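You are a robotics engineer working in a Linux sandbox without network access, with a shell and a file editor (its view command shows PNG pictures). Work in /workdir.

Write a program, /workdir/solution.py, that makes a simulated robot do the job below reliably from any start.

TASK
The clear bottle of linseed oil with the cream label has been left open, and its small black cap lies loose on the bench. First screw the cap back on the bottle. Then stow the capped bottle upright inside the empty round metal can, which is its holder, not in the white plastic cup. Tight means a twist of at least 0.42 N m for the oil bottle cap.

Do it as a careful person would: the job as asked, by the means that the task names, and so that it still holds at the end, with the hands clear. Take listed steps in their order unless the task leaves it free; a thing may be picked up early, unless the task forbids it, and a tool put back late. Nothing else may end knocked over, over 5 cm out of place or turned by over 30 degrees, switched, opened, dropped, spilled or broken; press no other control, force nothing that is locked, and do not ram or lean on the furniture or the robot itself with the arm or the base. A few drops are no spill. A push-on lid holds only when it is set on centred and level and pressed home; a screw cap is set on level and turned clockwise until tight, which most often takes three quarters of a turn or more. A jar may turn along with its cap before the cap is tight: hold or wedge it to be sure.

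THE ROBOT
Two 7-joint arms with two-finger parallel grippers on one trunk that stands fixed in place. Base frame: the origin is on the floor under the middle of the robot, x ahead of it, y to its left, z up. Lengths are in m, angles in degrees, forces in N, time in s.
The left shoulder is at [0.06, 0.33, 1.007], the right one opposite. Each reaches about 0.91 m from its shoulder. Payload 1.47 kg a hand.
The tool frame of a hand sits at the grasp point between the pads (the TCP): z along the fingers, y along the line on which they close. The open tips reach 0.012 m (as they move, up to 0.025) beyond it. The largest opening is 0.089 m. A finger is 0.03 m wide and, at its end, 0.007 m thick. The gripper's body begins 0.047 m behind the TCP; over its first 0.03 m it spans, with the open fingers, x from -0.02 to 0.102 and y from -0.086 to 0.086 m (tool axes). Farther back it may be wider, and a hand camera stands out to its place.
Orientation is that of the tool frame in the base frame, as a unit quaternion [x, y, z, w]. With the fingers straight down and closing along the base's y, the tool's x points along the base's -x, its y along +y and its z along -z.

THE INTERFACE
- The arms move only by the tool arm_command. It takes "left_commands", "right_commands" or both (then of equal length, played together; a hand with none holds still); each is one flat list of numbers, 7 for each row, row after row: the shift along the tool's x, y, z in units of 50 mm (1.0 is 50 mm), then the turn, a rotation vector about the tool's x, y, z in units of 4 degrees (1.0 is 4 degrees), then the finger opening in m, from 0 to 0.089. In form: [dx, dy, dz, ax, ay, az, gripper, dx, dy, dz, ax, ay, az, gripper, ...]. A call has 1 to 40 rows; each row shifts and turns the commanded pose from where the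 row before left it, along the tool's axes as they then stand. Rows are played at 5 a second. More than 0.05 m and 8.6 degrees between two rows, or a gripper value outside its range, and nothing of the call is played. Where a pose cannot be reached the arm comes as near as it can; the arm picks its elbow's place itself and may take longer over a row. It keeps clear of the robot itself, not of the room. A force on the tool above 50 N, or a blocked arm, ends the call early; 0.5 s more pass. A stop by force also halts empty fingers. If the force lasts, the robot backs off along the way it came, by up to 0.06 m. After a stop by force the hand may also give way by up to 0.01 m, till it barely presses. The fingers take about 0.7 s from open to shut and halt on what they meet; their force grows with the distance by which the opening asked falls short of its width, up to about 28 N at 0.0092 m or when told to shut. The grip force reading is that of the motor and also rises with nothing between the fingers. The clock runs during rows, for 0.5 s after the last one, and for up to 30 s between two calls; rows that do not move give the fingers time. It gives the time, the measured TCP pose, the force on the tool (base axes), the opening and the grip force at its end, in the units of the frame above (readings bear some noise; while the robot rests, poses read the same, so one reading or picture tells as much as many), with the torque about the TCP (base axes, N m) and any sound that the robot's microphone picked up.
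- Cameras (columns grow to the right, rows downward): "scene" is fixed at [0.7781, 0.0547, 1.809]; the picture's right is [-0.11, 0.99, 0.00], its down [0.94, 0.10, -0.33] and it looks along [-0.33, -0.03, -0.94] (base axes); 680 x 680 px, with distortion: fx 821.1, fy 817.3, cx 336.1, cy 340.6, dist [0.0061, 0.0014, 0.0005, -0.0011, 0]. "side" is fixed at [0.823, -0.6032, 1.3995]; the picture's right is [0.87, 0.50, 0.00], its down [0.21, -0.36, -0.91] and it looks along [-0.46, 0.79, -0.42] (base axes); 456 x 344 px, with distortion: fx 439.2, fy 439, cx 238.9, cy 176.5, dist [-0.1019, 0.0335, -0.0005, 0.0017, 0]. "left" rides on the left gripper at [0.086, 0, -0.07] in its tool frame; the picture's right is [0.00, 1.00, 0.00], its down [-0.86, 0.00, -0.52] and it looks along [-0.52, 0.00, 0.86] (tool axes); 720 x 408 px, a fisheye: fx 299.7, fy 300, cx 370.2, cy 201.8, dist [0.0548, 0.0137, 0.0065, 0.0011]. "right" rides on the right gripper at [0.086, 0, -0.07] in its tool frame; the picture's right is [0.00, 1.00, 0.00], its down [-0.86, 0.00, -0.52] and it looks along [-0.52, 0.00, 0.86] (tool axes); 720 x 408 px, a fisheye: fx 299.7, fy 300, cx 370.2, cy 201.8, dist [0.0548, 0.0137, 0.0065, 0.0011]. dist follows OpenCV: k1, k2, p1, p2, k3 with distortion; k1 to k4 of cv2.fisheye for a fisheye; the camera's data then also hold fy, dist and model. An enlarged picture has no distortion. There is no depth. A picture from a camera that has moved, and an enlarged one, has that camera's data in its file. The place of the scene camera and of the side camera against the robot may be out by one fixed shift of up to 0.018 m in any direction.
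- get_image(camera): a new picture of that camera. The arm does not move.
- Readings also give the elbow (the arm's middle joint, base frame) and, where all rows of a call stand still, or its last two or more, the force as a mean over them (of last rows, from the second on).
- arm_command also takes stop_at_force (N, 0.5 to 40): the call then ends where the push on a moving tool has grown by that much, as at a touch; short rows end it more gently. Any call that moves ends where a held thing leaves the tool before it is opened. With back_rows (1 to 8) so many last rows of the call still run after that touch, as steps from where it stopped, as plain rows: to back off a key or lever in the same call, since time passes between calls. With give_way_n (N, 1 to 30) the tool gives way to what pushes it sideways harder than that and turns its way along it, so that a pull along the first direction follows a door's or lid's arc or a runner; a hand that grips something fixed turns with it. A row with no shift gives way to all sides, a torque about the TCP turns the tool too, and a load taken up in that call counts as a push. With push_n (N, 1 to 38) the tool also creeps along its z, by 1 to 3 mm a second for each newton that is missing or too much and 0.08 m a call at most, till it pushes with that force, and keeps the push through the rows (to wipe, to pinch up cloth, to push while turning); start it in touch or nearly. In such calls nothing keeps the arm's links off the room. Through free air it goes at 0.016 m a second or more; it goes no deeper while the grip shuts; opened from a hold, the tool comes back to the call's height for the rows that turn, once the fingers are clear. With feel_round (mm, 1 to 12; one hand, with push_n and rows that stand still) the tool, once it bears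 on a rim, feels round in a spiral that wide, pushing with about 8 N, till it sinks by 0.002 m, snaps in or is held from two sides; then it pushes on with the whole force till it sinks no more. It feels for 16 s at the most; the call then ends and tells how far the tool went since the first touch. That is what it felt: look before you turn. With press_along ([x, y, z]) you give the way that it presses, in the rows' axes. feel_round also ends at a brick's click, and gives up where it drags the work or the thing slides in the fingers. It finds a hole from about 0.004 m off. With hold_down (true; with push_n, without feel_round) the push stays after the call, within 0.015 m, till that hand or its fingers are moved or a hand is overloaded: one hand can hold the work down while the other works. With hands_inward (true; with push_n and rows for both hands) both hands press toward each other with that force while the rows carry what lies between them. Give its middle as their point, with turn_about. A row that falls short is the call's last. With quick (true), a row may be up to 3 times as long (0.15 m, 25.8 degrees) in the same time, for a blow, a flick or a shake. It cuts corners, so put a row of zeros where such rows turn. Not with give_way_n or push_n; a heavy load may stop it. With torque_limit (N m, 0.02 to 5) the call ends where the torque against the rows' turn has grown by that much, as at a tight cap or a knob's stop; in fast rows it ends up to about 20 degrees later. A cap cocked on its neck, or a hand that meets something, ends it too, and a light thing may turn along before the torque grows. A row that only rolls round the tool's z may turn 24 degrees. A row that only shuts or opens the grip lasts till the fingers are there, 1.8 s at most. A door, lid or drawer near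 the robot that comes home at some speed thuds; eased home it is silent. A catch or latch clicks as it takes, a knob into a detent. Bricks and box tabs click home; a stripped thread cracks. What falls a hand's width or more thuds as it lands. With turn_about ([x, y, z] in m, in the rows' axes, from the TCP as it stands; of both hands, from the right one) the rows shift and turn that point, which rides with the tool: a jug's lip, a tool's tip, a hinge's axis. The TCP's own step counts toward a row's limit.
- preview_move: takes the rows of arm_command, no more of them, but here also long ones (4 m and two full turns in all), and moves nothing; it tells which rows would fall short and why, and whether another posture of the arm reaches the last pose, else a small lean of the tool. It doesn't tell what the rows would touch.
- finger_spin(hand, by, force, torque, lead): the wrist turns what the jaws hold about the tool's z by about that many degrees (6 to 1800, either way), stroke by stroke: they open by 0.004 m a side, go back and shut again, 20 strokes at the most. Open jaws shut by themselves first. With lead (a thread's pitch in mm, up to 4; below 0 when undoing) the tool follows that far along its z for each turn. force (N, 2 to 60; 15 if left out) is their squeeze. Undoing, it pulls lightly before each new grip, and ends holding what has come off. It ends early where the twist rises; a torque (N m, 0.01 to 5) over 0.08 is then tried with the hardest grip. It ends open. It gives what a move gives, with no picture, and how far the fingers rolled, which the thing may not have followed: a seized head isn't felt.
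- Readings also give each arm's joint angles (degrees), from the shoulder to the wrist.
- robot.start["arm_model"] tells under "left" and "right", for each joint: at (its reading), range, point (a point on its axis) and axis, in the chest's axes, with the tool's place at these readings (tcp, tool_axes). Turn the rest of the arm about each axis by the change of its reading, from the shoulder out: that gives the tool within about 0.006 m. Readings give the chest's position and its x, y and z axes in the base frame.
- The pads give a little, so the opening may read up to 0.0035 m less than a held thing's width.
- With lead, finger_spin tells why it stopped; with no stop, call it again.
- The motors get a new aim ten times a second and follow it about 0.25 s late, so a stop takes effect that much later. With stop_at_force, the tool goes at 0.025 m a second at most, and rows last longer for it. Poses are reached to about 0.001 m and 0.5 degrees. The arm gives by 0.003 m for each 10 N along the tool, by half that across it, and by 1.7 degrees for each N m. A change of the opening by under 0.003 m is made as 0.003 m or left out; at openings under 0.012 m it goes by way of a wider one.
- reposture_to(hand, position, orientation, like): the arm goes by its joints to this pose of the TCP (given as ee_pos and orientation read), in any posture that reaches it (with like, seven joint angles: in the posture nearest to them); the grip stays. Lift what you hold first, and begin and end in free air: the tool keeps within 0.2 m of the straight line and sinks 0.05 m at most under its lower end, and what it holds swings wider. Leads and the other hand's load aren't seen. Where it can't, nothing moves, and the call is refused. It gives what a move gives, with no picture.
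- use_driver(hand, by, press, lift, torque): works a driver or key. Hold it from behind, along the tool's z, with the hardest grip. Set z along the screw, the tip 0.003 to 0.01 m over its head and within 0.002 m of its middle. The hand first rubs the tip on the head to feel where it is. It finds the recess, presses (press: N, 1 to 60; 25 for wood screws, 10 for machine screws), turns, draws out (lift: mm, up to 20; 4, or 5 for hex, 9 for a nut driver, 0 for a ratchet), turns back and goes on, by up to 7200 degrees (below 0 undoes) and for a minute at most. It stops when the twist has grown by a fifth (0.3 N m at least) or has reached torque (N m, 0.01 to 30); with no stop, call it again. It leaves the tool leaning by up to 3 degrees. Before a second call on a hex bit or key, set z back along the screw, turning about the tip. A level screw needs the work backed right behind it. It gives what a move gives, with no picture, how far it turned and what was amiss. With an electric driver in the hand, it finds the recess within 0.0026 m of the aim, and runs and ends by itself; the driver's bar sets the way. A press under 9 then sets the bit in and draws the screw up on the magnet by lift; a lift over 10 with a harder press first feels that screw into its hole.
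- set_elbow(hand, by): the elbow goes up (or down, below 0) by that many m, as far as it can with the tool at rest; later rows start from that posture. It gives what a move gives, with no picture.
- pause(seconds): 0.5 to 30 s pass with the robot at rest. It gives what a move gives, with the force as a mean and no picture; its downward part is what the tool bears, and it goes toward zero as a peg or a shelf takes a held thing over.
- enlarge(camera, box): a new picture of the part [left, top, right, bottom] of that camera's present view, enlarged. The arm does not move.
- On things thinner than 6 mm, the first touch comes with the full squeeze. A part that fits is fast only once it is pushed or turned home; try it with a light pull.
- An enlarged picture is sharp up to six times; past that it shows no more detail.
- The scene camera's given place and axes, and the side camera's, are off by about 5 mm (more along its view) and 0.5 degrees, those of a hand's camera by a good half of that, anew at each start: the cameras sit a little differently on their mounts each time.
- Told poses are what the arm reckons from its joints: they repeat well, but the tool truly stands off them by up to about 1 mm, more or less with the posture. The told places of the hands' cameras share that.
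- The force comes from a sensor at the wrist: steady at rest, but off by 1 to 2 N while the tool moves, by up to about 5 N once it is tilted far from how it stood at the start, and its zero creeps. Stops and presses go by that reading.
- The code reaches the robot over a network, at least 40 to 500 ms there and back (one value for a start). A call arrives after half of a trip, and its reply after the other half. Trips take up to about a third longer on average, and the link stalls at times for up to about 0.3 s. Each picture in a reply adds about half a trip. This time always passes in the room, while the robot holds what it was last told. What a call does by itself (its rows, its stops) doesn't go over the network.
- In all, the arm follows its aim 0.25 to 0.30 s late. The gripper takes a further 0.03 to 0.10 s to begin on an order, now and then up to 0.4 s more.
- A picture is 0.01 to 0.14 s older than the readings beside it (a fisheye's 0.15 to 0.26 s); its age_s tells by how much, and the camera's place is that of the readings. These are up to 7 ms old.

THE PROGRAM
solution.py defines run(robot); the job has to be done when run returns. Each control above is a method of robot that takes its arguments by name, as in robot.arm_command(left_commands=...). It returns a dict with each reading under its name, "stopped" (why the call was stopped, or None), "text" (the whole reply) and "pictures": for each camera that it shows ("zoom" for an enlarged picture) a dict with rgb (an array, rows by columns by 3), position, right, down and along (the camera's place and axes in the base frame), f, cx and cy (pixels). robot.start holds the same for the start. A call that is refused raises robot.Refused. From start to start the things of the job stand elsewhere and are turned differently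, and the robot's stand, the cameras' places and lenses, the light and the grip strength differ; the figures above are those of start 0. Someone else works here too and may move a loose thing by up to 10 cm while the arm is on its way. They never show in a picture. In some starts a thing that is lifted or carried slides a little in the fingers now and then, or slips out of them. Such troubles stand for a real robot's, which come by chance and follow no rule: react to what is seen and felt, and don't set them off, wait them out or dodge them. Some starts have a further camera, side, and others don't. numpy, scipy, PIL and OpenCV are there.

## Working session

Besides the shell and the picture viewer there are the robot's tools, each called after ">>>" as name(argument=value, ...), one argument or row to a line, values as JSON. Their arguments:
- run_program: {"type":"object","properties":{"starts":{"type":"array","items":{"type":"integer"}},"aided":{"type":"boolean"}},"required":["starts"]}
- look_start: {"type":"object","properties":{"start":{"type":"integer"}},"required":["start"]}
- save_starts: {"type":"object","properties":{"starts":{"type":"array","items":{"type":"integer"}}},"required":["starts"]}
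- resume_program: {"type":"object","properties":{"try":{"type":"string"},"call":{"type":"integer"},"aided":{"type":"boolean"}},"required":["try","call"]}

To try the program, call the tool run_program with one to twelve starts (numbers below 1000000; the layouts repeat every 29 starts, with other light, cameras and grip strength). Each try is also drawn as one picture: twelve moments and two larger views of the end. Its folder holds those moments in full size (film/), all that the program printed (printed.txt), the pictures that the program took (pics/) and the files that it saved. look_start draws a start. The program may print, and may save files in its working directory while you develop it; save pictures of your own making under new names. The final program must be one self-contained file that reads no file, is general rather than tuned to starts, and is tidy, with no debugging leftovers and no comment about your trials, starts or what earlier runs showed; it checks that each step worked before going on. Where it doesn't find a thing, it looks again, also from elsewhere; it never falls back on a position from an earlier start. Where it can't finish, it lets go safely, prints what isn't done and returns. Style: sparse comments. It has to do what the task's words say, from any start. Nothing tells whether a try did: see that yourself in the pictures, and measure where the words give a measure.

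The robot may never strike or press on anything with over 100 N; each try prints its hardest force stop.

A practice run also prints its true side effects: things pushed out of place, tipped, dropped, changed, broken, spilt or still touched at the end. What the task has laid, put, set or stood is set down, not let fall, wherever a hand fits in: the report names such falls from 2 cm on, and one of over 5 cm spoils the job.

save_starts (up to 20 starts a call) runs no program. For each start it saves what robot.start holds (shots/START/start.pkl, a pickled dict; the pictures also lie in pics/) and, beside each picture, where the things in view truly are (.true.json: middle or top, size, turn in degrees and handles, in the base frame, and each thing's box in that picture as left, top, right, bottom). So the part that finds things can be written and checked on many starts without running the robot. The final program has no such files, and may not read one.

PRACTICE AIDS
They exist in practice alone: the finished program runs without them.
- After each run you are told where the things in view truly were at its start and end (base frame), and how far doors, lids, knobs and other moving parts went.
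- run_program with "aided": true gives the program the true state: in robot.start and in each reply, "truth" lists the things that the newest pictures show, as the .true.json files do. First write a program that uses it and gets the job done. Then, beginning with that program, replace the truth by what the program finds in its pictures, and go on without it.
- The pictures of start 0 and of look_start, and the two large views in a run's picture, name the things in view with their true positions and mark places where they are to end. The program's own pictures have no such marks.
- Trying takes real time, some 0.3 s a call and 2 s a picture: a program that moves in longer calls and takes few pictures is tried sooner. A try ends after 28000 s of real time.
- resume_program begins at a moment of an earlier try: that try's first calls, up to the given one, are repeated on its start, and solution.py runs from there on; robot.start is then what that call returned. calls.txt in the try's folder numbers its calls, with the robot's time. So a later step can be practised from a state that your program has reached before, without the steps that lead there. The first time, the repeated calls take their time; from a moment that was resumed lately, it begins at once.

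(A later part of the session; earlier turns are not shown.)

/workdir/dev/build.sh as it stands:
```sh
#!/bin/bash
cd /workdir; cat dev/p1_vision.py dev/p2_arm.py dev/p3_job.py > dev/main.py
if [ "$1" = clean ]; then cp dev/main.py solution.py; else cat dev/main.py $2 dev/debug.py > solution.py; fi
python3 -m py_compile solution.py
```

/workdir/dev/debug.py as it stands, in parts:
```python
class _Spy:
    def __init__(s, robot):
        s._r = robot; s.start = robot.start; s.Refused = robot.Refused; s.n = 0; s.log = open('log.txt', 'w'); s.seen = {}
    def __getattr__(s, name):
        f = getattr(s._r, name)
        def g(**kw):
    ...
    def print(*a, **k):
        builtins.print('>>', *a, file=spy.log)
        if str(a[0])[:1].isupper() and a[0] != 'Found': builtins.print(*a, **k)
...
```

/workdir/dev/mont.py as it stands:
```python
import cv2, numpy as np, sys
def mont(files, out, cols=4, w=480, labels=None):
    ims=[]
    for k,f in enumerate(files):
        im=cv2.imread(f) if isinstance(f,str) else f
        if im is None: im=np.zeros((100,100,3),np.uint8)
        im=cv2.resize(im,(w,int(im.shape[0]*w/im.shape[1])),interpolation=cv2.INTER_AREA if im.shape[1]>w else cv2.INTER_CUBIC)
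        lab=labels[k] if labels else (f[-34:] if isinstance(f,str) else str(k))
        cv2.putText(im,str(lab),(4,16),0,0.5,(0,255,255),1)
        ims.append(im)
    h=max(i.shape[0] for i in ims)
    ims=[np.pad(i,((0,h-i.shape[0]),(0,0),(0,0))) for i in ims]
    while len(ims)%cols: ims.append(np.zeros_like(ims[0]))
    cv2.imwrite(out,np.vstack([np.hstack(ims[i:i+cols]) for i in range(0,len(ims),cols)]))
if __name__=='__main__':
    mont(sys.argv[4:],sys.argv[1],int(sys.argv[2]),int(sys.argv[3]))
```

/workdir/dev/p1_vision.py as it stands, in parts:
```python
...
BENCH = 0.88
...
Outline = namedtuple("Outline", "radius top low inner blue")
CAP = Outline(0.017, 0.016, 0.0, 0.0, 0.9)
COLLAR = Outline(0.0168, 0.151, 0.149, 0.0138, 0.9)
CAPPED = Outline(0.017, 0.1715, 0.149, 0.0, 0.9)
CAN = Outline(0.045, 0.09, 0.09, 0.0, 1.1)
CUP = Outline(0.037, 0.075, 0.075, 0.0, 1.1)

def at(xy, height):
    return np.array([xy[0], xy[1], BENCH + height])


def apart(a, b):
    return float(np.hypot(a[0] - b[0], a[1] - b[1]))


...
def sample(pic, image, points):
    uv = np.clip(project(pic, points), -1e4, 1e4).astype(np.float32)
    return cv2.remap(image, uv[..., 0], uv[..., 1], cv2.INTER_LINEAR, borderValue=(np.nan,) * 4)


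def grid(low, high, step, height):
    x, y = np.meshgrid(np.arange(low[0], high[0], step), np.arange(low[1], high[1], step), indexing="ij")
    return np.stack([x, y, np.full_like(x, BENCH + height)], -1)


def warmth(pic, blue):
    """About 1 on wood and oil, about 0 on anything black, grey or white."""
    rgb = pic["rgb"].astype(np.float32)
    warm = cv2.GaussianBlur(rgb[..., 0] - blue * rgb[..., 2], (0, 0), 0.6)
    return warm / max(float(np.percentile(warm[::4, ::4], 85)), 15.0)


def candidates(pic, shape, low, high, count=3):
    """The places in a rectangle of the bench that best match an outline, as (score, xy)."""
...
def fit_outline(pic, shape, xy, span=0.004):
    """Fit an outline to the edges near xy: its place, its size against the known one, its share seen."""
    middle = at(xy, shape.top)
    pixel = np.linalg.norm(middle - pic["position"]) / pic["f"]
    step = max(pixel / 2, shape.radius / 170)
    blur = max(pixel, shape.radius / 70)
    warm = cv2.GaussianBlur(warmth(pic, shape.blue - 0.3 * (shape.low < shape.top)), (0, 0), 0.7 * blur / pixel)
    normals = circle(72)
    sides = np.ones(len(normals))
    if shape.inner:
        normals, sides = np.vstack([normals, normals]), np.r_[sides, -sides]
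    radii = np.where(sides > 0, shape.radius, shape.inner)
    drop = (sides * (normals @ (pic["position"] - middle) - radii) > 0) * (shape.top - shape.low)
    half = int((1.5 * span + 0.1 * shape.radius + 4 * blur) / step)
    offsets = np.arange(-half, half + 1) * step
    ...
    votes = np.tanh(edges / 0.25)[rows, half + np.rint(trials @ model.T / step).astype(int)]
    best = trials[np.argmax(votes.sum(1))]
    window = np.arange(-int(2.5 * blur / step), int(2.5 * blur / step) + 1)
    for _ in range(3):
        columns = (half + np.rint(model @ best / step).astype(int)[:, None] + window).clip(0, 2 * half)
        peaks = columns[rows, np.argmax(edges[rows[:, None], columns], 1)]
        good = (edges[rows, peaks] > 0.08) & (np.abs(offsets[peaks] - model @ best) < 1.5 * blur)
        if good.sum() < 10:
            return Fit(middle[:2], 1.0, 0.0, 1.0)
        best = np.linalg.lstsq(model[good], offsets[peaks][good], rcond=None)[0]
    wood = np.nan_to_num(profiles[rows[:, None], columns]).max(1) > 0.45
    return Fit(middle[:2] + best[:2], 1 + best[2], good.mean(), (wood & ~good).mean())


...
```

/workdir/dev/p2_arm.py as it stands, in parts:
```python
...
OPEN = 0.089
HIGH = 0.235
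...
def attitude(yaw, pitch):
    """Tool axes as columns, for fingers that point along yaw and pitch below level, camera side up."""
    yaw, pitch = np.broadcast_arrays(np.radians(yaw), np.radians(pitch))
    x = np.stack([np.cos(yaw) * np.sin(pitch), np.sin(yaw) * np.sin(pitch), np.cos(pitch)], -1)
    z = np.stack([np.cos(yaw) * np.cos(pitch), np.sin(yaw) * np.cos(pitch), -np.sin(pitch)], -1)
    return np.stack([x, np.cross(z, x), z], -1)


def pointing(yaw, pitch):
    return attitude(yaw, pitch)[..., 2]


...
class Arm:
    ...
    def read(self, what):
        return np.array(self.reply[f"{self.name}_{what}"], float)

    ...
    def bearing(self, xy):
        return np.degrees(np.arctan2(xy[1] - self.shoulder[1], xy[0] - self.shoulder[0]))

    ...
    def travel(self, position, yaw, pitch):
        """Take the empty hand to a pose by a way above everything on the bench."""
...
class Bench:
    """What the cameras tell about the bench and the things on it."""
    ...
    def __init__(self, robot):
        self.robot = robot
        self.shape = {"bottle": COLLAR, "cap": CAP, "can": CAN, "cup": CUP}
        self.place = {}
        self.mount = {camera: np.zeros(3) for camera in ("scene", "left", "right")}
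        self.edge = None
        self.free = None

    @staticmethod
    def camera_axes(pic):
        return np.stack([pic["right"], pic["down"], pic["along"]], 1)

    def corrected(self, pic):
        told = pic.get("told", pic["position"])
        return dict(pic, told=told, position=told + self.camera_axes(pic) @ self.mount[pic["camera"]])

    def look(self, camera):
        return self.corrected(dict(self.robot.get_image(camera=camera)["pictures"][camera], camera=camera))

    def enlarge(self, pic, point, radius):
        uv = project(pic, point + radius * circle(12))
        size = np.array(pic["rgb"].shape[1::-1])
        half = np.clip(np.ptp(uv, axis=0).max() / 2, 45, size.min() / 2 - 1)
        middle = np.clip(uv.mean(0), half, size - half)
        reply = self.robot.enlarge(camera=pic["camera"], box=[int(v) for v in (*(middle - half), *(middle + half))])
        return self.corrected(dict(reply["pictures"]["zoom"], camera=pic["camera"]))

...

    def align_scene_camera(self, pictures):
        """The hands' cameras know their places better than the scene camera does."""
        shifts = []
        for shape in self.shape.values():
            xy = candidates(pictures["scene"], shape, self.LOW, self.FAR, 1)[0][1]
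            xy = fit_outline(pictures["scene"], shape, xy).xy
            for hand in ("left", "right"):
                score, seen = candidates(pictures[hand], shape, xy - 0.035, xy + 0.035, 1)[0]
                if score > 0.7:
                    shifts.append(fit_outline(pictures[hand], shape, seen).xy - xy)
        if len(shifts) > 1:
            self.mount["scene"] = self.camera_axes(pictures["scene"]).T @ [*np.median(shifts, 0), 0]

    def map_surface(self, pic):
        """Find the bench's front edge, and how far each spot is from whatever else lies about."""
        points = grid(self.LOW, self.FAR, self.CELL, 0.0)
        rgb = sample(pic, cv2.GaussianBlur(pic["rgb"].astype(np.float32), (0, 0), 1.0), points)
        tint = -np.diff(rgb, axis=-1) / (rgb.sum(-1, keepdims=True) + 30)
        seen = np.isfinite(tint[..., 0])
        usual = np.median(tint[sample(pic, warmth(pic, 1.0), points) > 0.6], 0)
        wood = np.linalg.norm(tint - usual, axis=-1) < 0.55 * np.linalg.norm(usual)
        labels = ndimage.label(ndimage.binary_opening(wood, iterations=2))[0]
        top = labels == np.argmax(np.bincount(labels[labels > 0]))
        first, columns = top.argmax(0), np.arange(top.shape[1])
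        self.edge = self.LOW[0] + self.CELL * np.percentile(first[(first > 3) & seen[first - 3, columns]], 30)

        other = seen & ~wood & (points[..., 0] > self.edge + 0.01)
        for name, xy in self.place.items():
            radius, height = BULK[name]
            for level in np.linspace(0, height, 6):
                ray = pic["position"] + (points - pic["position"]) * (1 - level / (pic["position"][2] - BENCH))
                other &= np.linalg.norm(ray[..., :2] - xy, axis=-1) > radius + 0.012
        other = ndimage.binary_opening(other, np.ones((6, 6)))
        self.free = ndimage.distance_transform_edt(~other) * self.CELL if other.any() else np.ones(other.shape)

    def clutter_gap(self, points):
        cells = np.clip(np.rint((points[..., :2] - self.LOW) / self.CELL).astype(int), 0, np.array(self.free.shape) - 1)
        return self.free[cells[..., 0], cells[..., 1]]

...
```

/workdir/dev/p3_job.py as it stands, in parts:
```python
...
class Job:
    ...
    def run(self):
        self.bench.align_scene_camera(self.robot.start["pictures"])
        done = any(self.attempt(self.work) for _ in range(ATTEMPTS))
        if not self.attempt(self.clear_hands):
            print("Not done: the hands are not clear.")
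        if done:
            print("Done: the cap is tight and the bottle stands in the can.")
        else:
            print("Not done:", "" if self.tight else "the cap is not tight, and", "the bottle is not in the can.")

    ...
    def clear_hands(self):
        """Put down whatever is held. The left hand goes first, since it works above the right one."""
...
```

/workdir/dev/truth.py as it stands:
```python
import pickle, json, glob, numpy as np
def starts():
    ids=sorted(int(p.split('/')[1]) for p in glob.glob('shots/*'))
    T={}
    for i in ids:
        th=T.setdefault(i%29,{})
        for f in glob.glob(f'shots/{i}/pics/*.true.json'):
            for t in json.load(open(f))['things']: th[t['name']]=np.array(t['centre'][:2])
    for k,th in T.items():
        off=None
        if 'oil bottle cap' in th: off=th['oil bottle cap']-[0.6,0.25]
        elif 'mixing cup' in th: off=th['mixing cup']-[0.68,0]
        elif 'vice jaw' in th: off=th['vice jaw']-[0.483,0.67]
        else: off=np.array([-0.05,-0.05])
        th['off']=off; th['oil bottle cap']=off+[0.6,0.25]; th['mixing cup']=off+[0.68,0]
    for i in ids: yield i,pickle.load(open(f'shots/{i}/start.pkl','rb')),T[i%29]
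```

```bash
cd /workdir; cp dev/p1_vision.py dev/p1_vision_v2.py; cp dev/p2_arm.py dev/p2_arm_v2.py; cp dev/p3_job.py dev/p3_job_v2.py
python3 - <<'E'
import re
p='/workdir/dev/p1_vision.py'; s=open(p).read()
s=s.replace("0.0, 0.0, 0.9)","0.0, 0.0, 0.82)").replace("0.0138, 0.9)","0.0138, 0.82)").replace("0.149, 0.0, 0.9)","0.149, 0.0, 0.82)").replace("0.0, 1.1)","0.0, 1.0)")
s=s.replace("shape.blue - 0.3 * (","shape.blue - 0.27 * (")
s=s.replace('''def warmth(pic, blue):
    """About 1 on wood and oil, about 0 on anything black, grey or white."""
    rgb = pic["rgb"].astype(np.float32)
    warm = cv2.GaussianBlur(rgb[..., 0] - blue * rgb[..., 2], (0, 0), 0.6)
''','''def white_balance(pic):
    """The gains that take a camera's colour cast out of the grey floor between the robot and the bench."""
    floor = sample(pic, cv2.blur(pic["rgb"].astype(np.float32), (7, 7)), grid((0.1, -0.6), (0.38, 0.6), 0.01, 0))
    floor = np.vstack([floor[floor.min(-1) > 20], np.ones(3)])
    return np.median(floor[:, :1] / floor, 0).astype(np.float32)


def warmth(pic, blue):
    """About 1 on wood and oil, about 0 on anything black, grey or white."""
    warm = cv2.GaussianBlur(pic["rgb"][..., 0] - blue * pic["rgb"][..., 2], (0, 0), 0.6)
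''')
open(p,'w').write(s)
p='/workdir/dev/p2_arm.py'; s=open(p).read()
s=s.replace('''        self.edge = None
        self.free = None
''','''        self.gains = {camera: white_balance(robot.start["pictures"][camera]) for camera in self.mount}
        self.edge = None
        self.free = None
''')
s=s.replace('''    def corrected(self, pic):
        told = pic.get("told", pic["position"])
        return dict(pic, told=told, position=told + self.camera_axes(pic) @ self.mount[pic["camera"]])

    def look(self, camera):
        return self.corrected(dict(self.robot.get_image(camera=camera)["pictures"][camera], camera=camera))
''','''    def corrected(self, pic, camera):
        return dict(pic, camera=camera, rgb=pic["rgb"] * self.gains[camera],
                    position=pic["position"] + self.camera_axes(pic) @ self.mount[camera])

    def look(self, camera):
        return self.corrected(self.robot.get_image(camera=camera)["pictures"][camera], camera)
''')
s=s.replace('''self.corrected(dict(reply["pictures"]["zoom"], camera=pic["camera"]))''','''self.corrected(reply["pictures"]["zoom"], pic["camera"])''')
s=s.replace('''    def align_scene_camera(self, pictures):
        """The hands' cameras know their places better than the scene camera does."""
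''','''    def align_scene_camera(self):
        """The hands' cameras know their places better than the scene camera does."""
        pictures = {camera: self.corrected(self.robot.start["pictures"][camera], camera) for camera in self.mount}
''')
a=s.index('    def map_surface'); b=s.index('        other = seen & ~wood')
s=s[:a]+'''    def map_surface(self, pic):
        """Find the bench's front edge, and how far each spot is from whatever else lies about."""
        points = grid(self.LOW, self.FAR, self.CELL, 0.0)
        warm = sample(pic, warmth(pic, 0.8), points)
        rise = np.nansum(np.clip(warm[4:] - warm[:-4], -0.5, 0.8), axis=1)
        self.edge = points[2 + np.argmax(ndimage.gaussian_filter1d(rise, 1)), 0, 0]

        rgb = sample(pic, cv2.GaussianBlur(pic["rgb"], (0, 0), 1.0), points)
        tint = -np.diff(rgb, axis=-1) / (rgb.sum(-1, keepdims=True) + 30)
        wood = np.median(tint[warm > 0.6], 0)
'''+s[b:]
s=s.replace("other = seen & ~wood & (points","other = (np.linalg.norm(tint - wood, axis=-1) > 0.7 * np.linalg.norm(wood)) & (points")
open(p,'w').write(s)
p='/workdir/dev/p3_job.py'; s=open(p).read()
s=s.replace('align_scene_camera(self.robot.start["pictures"])','align_scene_camera()')
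open(p,'w').write(s)
E
dev/build.sh dbg; cat > dev/t_static.py <<'E'
import sys,os
sys.path.insert(0,'/workdir/dev')
import numpy as np
from main import *
from truth import starts
from multiprocessing import Pool
class R:
    def __init__(s,st): s.start=st
def one(a):
    i,st,T=a
    b=Bench(R(st)); b.align_scene_camera()
    pic=b.corrected(st['pictures']['scene'],'scene')
    out=[]
    for n,tn in (('can','quench can'),('cup','mixing cup'),('bottle','linseed oil bottle'),('cap','oil bottle cap')):
        c=candidates(pic,b.shape[n],b.LOW,b.FAR)
        k=[j for j,(sc,xy) in enumerate(c) if apart(xy,T[tn])<0.03]
        f=fit_outline(pic,b.shape[n],c[k[0]][1]) if k else None
        out.append((k[0],c[k[0]][0],apart(f.xy,T[tn]),f.scale,f.share,f.against) if k else (9,0,0,1,0,0))
        b.place[n]=T[tn]
    b.map_surface(pic)
    fr=b.clutter_gap(grid((b.edge+0.06,-0.15),(b.edge+0.25,0.3),0.01,0))
    return i,b.edge-T['off'][0],(fr<0.04).mean(),out
if __name__=='__main__':
    cv2.setNumThreads(1)
    with Pool(os.cpu_count()) as p: res=p.map(one,list(starts()))
    np.set_printoptions(precision=3,suppress=True)
    print('edge',np.percentile([r[1] for r in res],[0,5,50,95,100]), [(r[0],round(r[1],3)) for r in res if abs(r[1]-0.478)>0.015])
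    print('clutter',np.percentile([r[2] for r in res],[0,50,75,95,100]))
    for j,n in enumerate(('can','cup','bottle','cap')):
        a=np.array([r[3][j] for r in res]); ok=a[:,0]<9
        print(n,'missing',[r[0] for r in res if r[3][j][0]==9],'not first',[r[0] for r in res if 0<r[3][j][0]<9]); print(np.percentile(a[ok,1:],[0,5,50,95,100],axis=0))
E
nproc; time python3 dev/t_static.py
```

```text
2
edge [0.46  0.47  0.474 0.48  0.484] [(17, np.float64(0.46))]
clutter [0.    0.    0.    0.    0.357]
can missing [207] not first [236]
[[0.508 0.001 0.965 0.597 0.   ]
 [0.657 0.003 0.988 0.694 0.   ]
 [0.997 0.007 1.004 1.    0.   ]
 [1.    0.012 1.023 1.    0.042]
 [1.    0.016 1.042 1.    0.25 ]]
cup missing [] not first []
[[0.855 0.    1.001 0.819 0.   ]
 [0.937 0.001 1.034 0.986 0.   ]
 [0.982 0.004 1.047 1.    0.   ]
 [1.    0.009 1.06  1.    0.014]
 [1.    0.016 1.069 1.    0.097]]
bottle missing [] not first []
[[0.332 0.    0.924 0.438 0.   ]
 [0.612 0.001 0.94  0.59  0.062]
 [0.907 0.004 1.033 0.778 0.208]
 [0.989 0.008 1.086 0.938 0.39 ]
 [1.    0.016 1.232 1.    0.562]]
cap missing [] not first []
[[0.996 0.    0.977 0.875 0.   ]
 [0.999 0.001 0.989 0.944 0.   ]
 [1.    0.004 1.01  1.    0.   ]
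 [1.    0.009 1.048 1.    0.056]
 [1.    0.016 1.059 1.    0.125]]
real	1m57.174s
user	3m24.647s
sys	0m22.736s
```

```bash
cd /workdir; sed -i 's/CUP = Outline(0.037,/CUP = Outline(0.038,/' dev/p1_vision.py; dev/build.sh dbg; cat > /tmp/c.py <<'E'
import sys; sys.path.insert(0,'/workdir/dev')
from t_static import *
ims=[]
for i,st,T in starts():
    b=Bench(R(st)); pic=b.corrected(st['pictures']['scene'],'scene')
    for n,tn in (('can','quench can'),('cup','mixing cup'),('bottle','linseed oil bottle'),('cap','oil bottle cap')): b.place[n]=T[tn]
    b.map_surface(pic)
    fr=b.clutter_gap(grid((b.edge+0.06,-0.15),(b.edge+0.25,0.3),0.01,0))
    if (fr<0.04).mean()>0.02 or i in (207,236):
        print(i,(fr<0.04).mean(),T['quench can'])
        im=np.nan_to_num(sample(pic,pic['rgb'],grid(b.LOW,b.FAR,b.CELL,0))).clip(0,255).astype(np.uint8)
        e=(b.free==0)&~ndimage.binary_erosion(b.free==0); im[e]=(255,0,255); cv2.putText(im,str(i),(5,20),0,0.6,(255,255,0)); ims.append(im)
while len(ims)%3: ims.append(ims[0]*0)
cv2.imwrite('/tmp/m.png',np.vstack([np.hstack(ims[k:k+3]) for k in range(0,len(ims),3)])[...,::-1])
E
python3 /tmp/c.py
```

```text
69 0.07666666666666666 [ 0.507 -0.448]
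207 0.0 [ 0.522 -0.245]
236 0.0 [ 0.522 -0.245]
243 0.34444444444444444 [ 0.507 -0.448]
246 0.08888888888888889 [ 0.516 -0.316]
```

View /tmp/m.png

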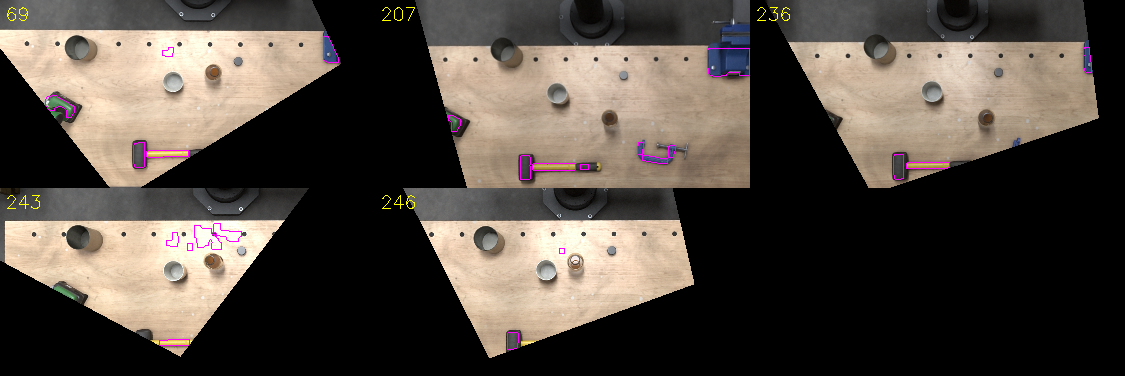

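```bash
cd /workdir; cat > dev/x2.py <<'E'


def run(robot):
    j = Job(robot)
    j.clear_hands()
    r = robot.get_image(camera="scene")
    T = {t["name"].split()[-1]: np.array(t["centre"]) for t in r["truth"]}
    print("T", r["truth"])
    xy = T["cap"][:2]
    arm = j.left if xy[1] > 0.05 else j.right
    arm.grip = OPEN
    yaw = arm.bearing(xy)
    arm.travel(at(xy, HIGH) - 0.011 * pointing(yaw, 0), yaw, 45)
    pic = j.bench.look(arm.name)
    j.bench.enlarge(pic, at(xy, 0.02), 0.08)
E
sed -i 's/self.gains = {camera: white_balance(robot.start\["pictures"\]\[camera\]) for camera in self.mount}/self.gains = {camera: white_balance(robot.start["pictures"][camera]) for camera in self.mount}/' dev/p2_arm.py
python3 - <<'E'
p='/workdir/dev/debug.py'; s=open(p).read()
s=s.replace("s.log = open('log.txt', 'w'); s.seen = {}","s.log = open('log.txt', 'w'); s.seen = {}\n        for c in ('scene', 'left', 'right'):\n            if c not in s.start.setdefault('pictures', {}): s.start['pictures'][c] = robot.get_image(camera=c)['pictures'][c]")
open(p,'w').write(s)
E
dev/build.sh dbg dev/x2.py; sed -n 64,72p runs/022_start97/calls.txt | cut -c1-150; tail -n 12 runs/017_start1/calls.txt | cut -c1-200; head -3 runs/017_start1/calls.txt | cut -c1-200
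```

```text
64 98.0 s get_image
65 100.7 s arm_command
66 102.2 s arm_command
67 103.6 s arm_command
68 105.9 s arm_command
69 107.1 s pause
70 108.5 s arm_command
71 110.4 s arm_command
72 114.2 s arm_command
104 167.5 s enlarge
105 169.5 s arm_command
106 169.6 s get_image
107 171.3 s arm_command
108 171.5 s get_image
109 173.0 s arm_command
110 174.3 s arm_command
111 175.8 s arm_command
112 177.8 s arm_command
113 180.2 s arm_command
114 182.1 s arm_command
115 182.2 s get_image
1 9.2 s arm_command
2 11.1 s arm_command
3 13.0 s arm_command
```

>>> resume_program(
  try="022_start97",
  call=80,
  aided=true,
)

```text
start 97: the program ran to its end; ended at 134 s after 8 calls; force stops 0; side effects: none; picture: runs/028_start97/film.png
truly, at the start (base frame, m): linseed oil bottle middle [0.717, 0.189, 0.964], turned -54.0 degrees; quench can middle [0.582, -0.247, 0.925], turned -46.0 degrees; vice screw bar middle [0.358, 0.67, 0.926], turned to 0.0 degrees (shut 0.0, open 200.0); vice jaw middle [0.433, 0.67, 0.95], slid to -0.0 (shut 0.0, open 0.08); mixing cup middle [0.63, 0.0, 0.918], turned 180.0 degrees
truly, at the end (base frame, m): linseed oil bottle middle [0.524, 0.075, 0.964], turned -89.0 degrees; quench can middle [0.582, -0.247, 0.925], turned -46.0 degrees; oil bottle cap middle [0.562, 0.208, 0.897], turned -163.0 degrees; mixing cup middle [0.63, 0.0, 0.918], turned 180.0 degrees; cordless drill middle [0.722, -0.446, 0.991], turned -120.0 degrees; g clamp middle [0.85, 0.4, 0.893], turned -100.0 degrees
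truly, parts that move: vice screw bar turns from 0 (shut) to 200 (open) degrees: 0 at the start, 0 to 0 on the way, 0 at the end; vice jaw slides from 0 (shut) to 80 (open) mm: -0 at the start, -0 to -0 on the way, -0 at the end; left side bench drawer slides from 0 (shut) to 385 (open) mm: 0 at the start, 0 to 0 on the way, 0 at the end; right side bench drawer slides from 0 (shut) to 385 (open) mm: 0 at the start, 0 to 0 on the way, 0 at the end
T [{'name': 'linseed oil bottle', 'centre': [0.524, 0.075, 0.964], 'size': [0.06, 0.06, 0.168], 'yaw': -89.0, 'tilt': 0, 'foot_top_z': [0.88, 1.048]}, {'name': 'quench can', 'centre': [0.582, -0.247, 0.925], 'size': [0.09, 0.09, 0.09], 'yaw': -46.0, 'tilt': 0, 'foot_top_z': [0.88, 0.97]}, {'name': 'oil bottle cap', 'centre': [0.562, 0.208, 0.897], 'size': [0.034, 0.034, 0.016], 'yaw': -163.0, 'tilt': 90, 'foot_top_z': [0.874, 0.92]}, {'name': 'cordless drill', 'centre': [0.722, -0.446, 0.991], 'size': [0.186, 0.075, 0.222], 'yaw': -120.0, 'tilt': 0, 'foot_top_z': [0.88, 1.102], 'handles': [[0.742, -0.413, 0.986]]}, {'name': 'vice jaw', 'centre': [0.433, 0.67, 0.95], 'moves': 'slides', 'axis': [-1.0, 0.0, 0.0], 'now': -0.0, 'shut_open': [0.0, 0.08]}, {'name': 'vice screw bar', 'centre': [0.358, 0.67, 0.926], 'handles': [[0.356, 0.67, 0.926]], 'moves': 'turns', 'axis': [-1.0, 0.0, 0.0], 'pivot': [0.374, 0.67, 0.926], 'now': 0.0, 'shut_open': [0.0, 200.0]}]
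```

```bash
cd /workdir; ls runs/028_start97/pics/*.png; grep -n 'bottle' runs/017_start1/log.txt | cut -c1-300 | tail -4; ls runs/017_start1/pics/*.png | tail -5; rm -f /tmp/m.png; python3 dev/mont.py /tmp/m.png 3 500 $(ls runs/028_start97/pics/*.png | tail -3)
```

```text
runs/028_start97/pics/100_scene.png
runs/028_start97/pics/101_left.png
runs/028_start97/pics/102_right.png
runs/028_start97/pics/105_scene.png
runs/028_start97/pics/107_left.png
runs/028_start97/pics/108_zoom.png
1:1 truth right #bottle[0.558,0.1,0.964]^0 #can[0.561,-0.036,0.925]^0 #cap[0.558,0.1,1.044]^0 #cup[0.68,-0.1,0.918]^0
5:5   t177.8 r [0.558,0.1007,1.0843] F[0.8,-0.3,-3.6] w0.0595 g27.6 q[32,9,16,120,35,-14,-33]  #bottle[0.558,0.101,1.084]^0 #cap[0.558,0.101,1.163]^0
6:6   t180.2 r [0.5569,0.2207,1.0842] F[0.0,-0.6,-1.1] w0.0 g19.8 q[82,28,-34,97,45,-4,-26] heard: thud | stopped in row 7 (right hand): the held thing left the tool; the commanded pose is now the measured one #bottle[0.527,0.314,0.91]^90 #cap[0.505,0.391,0.91]^90
runs/017_start1/pics/131_right.png
runs/017_start1/pics/139_right.png
```

View /tmp/m.png

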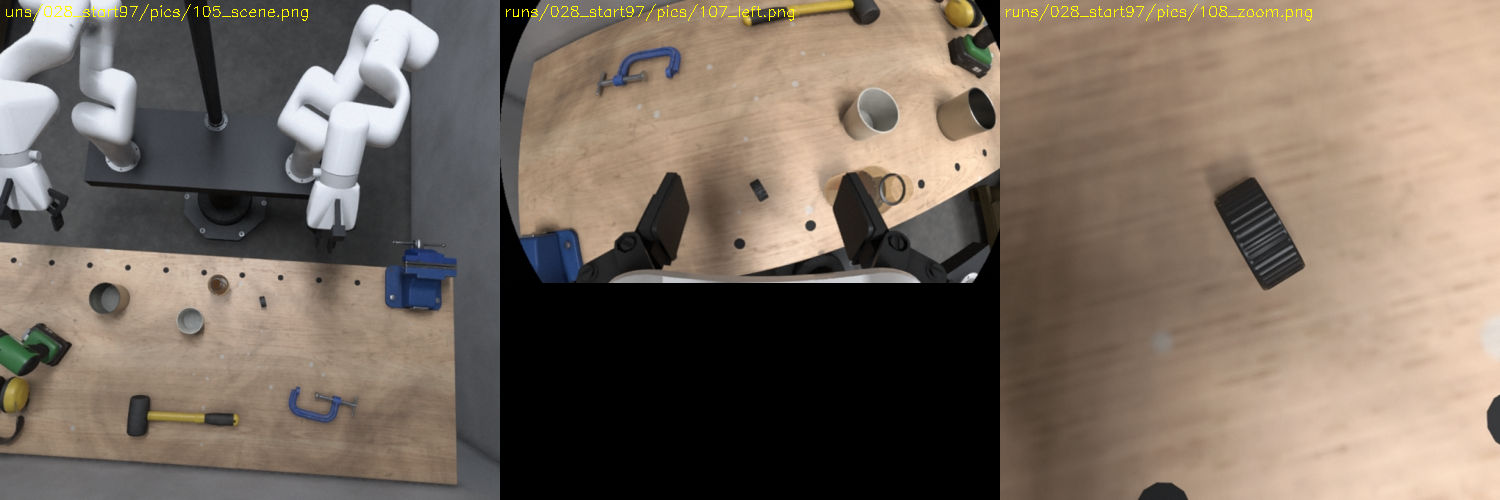

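>>> resume_program(
  try="017_start1",
  call=115,
  aided=true,
)

```text
start 1: the program ran to its end; ended at 209 s after 16 calls; force stops 0; side effects: none; picture: runs/029_start1/film.png
truly, at the start (base frame, m): linseed oil bottle middle [0.793, 0.023, 0.964], turned -132.0 degrees; quench can middle [0.561, -0.036, 0.925], turned -119.0 degrees; mixing cup middle [0.68, -0.1, 0.918], turned 180.0 degrees
truly, at the end (base frame, m): linseed oil bottle middle [0.527, 0.314, 0.91], turned -164.0 degrees; quench can middle [0.561, -0.036, 0.925], turned -119.0 degrees; oil bottle cap middle [0.505, 0.391, 0.91], turned 16.0 degrees; vice jaw middle [0.483, 0.57, 0.95], slid to -0.0 (shut 0.0, open 0.08); vice screw bar middle [0.408, 0.57, 0.926], turned to 0.0 degrees (shut 0.0, open 200.0); left side bench drawer middle [0.708, 0.272, 0.741], slid to 0.0 (shut 0.0, open 0.385)
truly, parts that move: vice screw bar turns from 0 (shut) to 200 (open) degrees: 0 at the start, 0 to 0 on the way, 0 at the end; vice jaw slides from 0 (shut) to 80 (open) mm: -0 at the start, -0 to -0 on the way, -0 at the end; left side bench drawer slides from 0 (shut) to 385 (open) mm: 0 at the start, 0 to 0 on the way, 0 at the end
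T [{'name': 'linseed oil bottle', 'centre': [0.527, 0.314, 0.91], 'size': [0.06, 0.06, 0.168], 'yaw': -164.0, 'tilt': 90, 'foot_top_z': [0.869, 0.951]}, {'name': 'quench can', 'centre': [0.561, -0.036, 0.925], 'size': [0.09, 0.09, 0.09], 'yaw': -119.0, 'tilt': 0, 'foot_top_z': [0.88, 0.97]}, {'name': 'oil bottle cap', 'centre': [0.505, 0.391, 0.91], 'size': [0.034, 0.034, 0.016], 'yaw': 16.0, 'tilt': 90, 'foot_top_z': [0.887, 0.932]}, {'name': 'vice jaw', 'centre': [0.483, 0.57, 0.95], 'moves': 'slides', 'axis': [-1.0, 0.0, 0.0], 'now': -0.0, 'shut_open': [0.0, 0.08]}, {'name': 'vice screw bar', 'centre': [0.408, 0.57, 0.926], 'handles': [[0.406, 0.57, 0.926]], 'moves': 'turns', 'axis': [-1.0, 0.0, 0.0], 'pivot': [0.424, 0.57, 0.926], 'now': 0.0, 'shut_open': [0.0, 200.0]}]
```

```bash
cd /workdir; d=$(ls -d runs/* | tail -1); echo $d; rm -f /tmp/m.png; python3 dev/mont.py /tmp/m.png 3 500 $(ls $d/pics/*.png | tail -3)
```

```text
runs/029_start1
```

View /tmp/m.png

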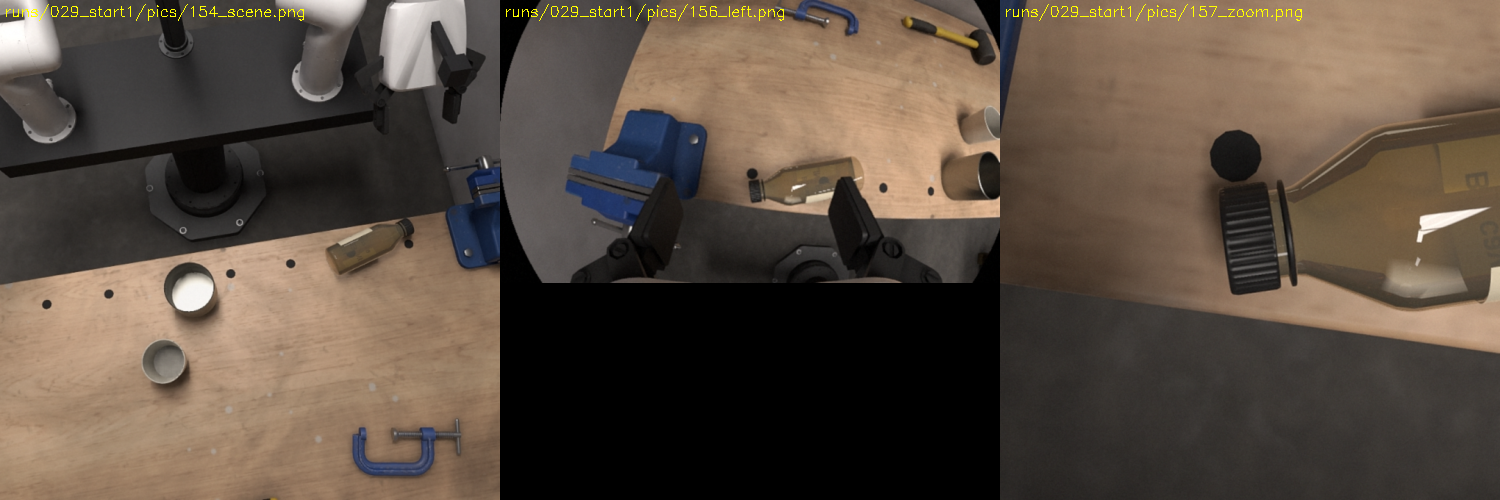

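```bash
cd /workdir; cat > dev/x3.py <<'E'


def run(robot):
    j = Job(robot); arm = j.left
    print("Q", arm.joints)
    home, pitch, posture = np.array([0.42, 0.33, BENCH + 0.33]), 45.0, [0, -30, 0, 125, 0, 40, 0]
    for d, p in [((0,0,0),45)]*4 + [((0,0,-0.04),45), ((0.06,0,0),45), ((0,0,0),70), ((0,0,0),90), ((0.1,0,0),20)]:
        try:
            r = robot.reposture_to(hand="left", position=(home + d).tolist(), like=posture, orientation=Rotation.from_matrix(attitude(0, p)).as_quat().tolist())
            print("OK", d, p, r["left_joint angles"]); break
        except robot.Refused as e:
            print("Refused", d, p, e)
E
dev/build.sh dbg dev/x3.py; sed -n 32,40p runs/022_start99/calls.txt
```

```text
32 47.9 s arm_command
33 49.9 s arm_command
34 52.0 s arm_command
35 53.2 s pause
36 54.1 s arm_command
37 55.3 s pause
38 56.3 s arm_command
39 57.6 s pause
40 58.4 s arm_command
```

>>> resume_program(
  try="022_start99",
  call=34,
)

```text
start 99: the program ran to its end; ended at 63 s after 8 calls; force stops 0; side effects: none; picture: runs/030_start99/film.png
truly, at the start (base frame, m): linseed oil bottle middle [0.694, 0.097, 0.964], turned -52.0 degrees; quench can middle [0.54, -0.21, 0.925], turned -136.0 degrees; oil bottle cap middle [0.55, 0.25, 0.888], turned 180.0 degrees; mixing cup middle [0.63, 0.0, 0.918], turned 180.0 degrees
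truly, at the end (base frame, m): linseed oil bottle middle [0.519, 0.076, 0.964], turned -95.0 degrees; quench can middle [0.54, -0.21, 0.925], turned -136.0 degrees; oil bottle cap middle [0.55, 0.25, 0.888], turned 180.0 degrees; cordless drill middle [0.722, -0.446, 0.991], turned -120.0 degrees; vice jaw middle [0.433, 0.67, 0.95], slid to -0.0 (shut 0.0, open 0.08); vice screw bar middle [0.358, 0.67, 0.926], turned to 0.0 degrees (shut 0.0, open 200.0)
truly, parts that move: vice jaw slides from 0 (shut) to 80 (open) mm: -0 at the start, -0 to -0 on the way, -0 at the end; vice screw bar turns from 0 (shut) to 200 (open) degrees: 0 at the start, 0 to 0 on the way, 0 at the end
Q [-173.6   25.4  172.   103.8 -176.4  -56.9  170.9]
Refused (0, 0, 0) 45 it found no way there; nothing moved
Refused (0, 0, 0) 45 it found no way there; nothing moved
Refused (0, 0, 0) 45 it found no way there; nothing moved
Refused (0, 0, 0) 45 it found no way there; nothing moved
OK (0, 0, -0.04) 45 [0.2, -55.4, -0.1, 146.0, 0.0, 44.2, 0.1]
```

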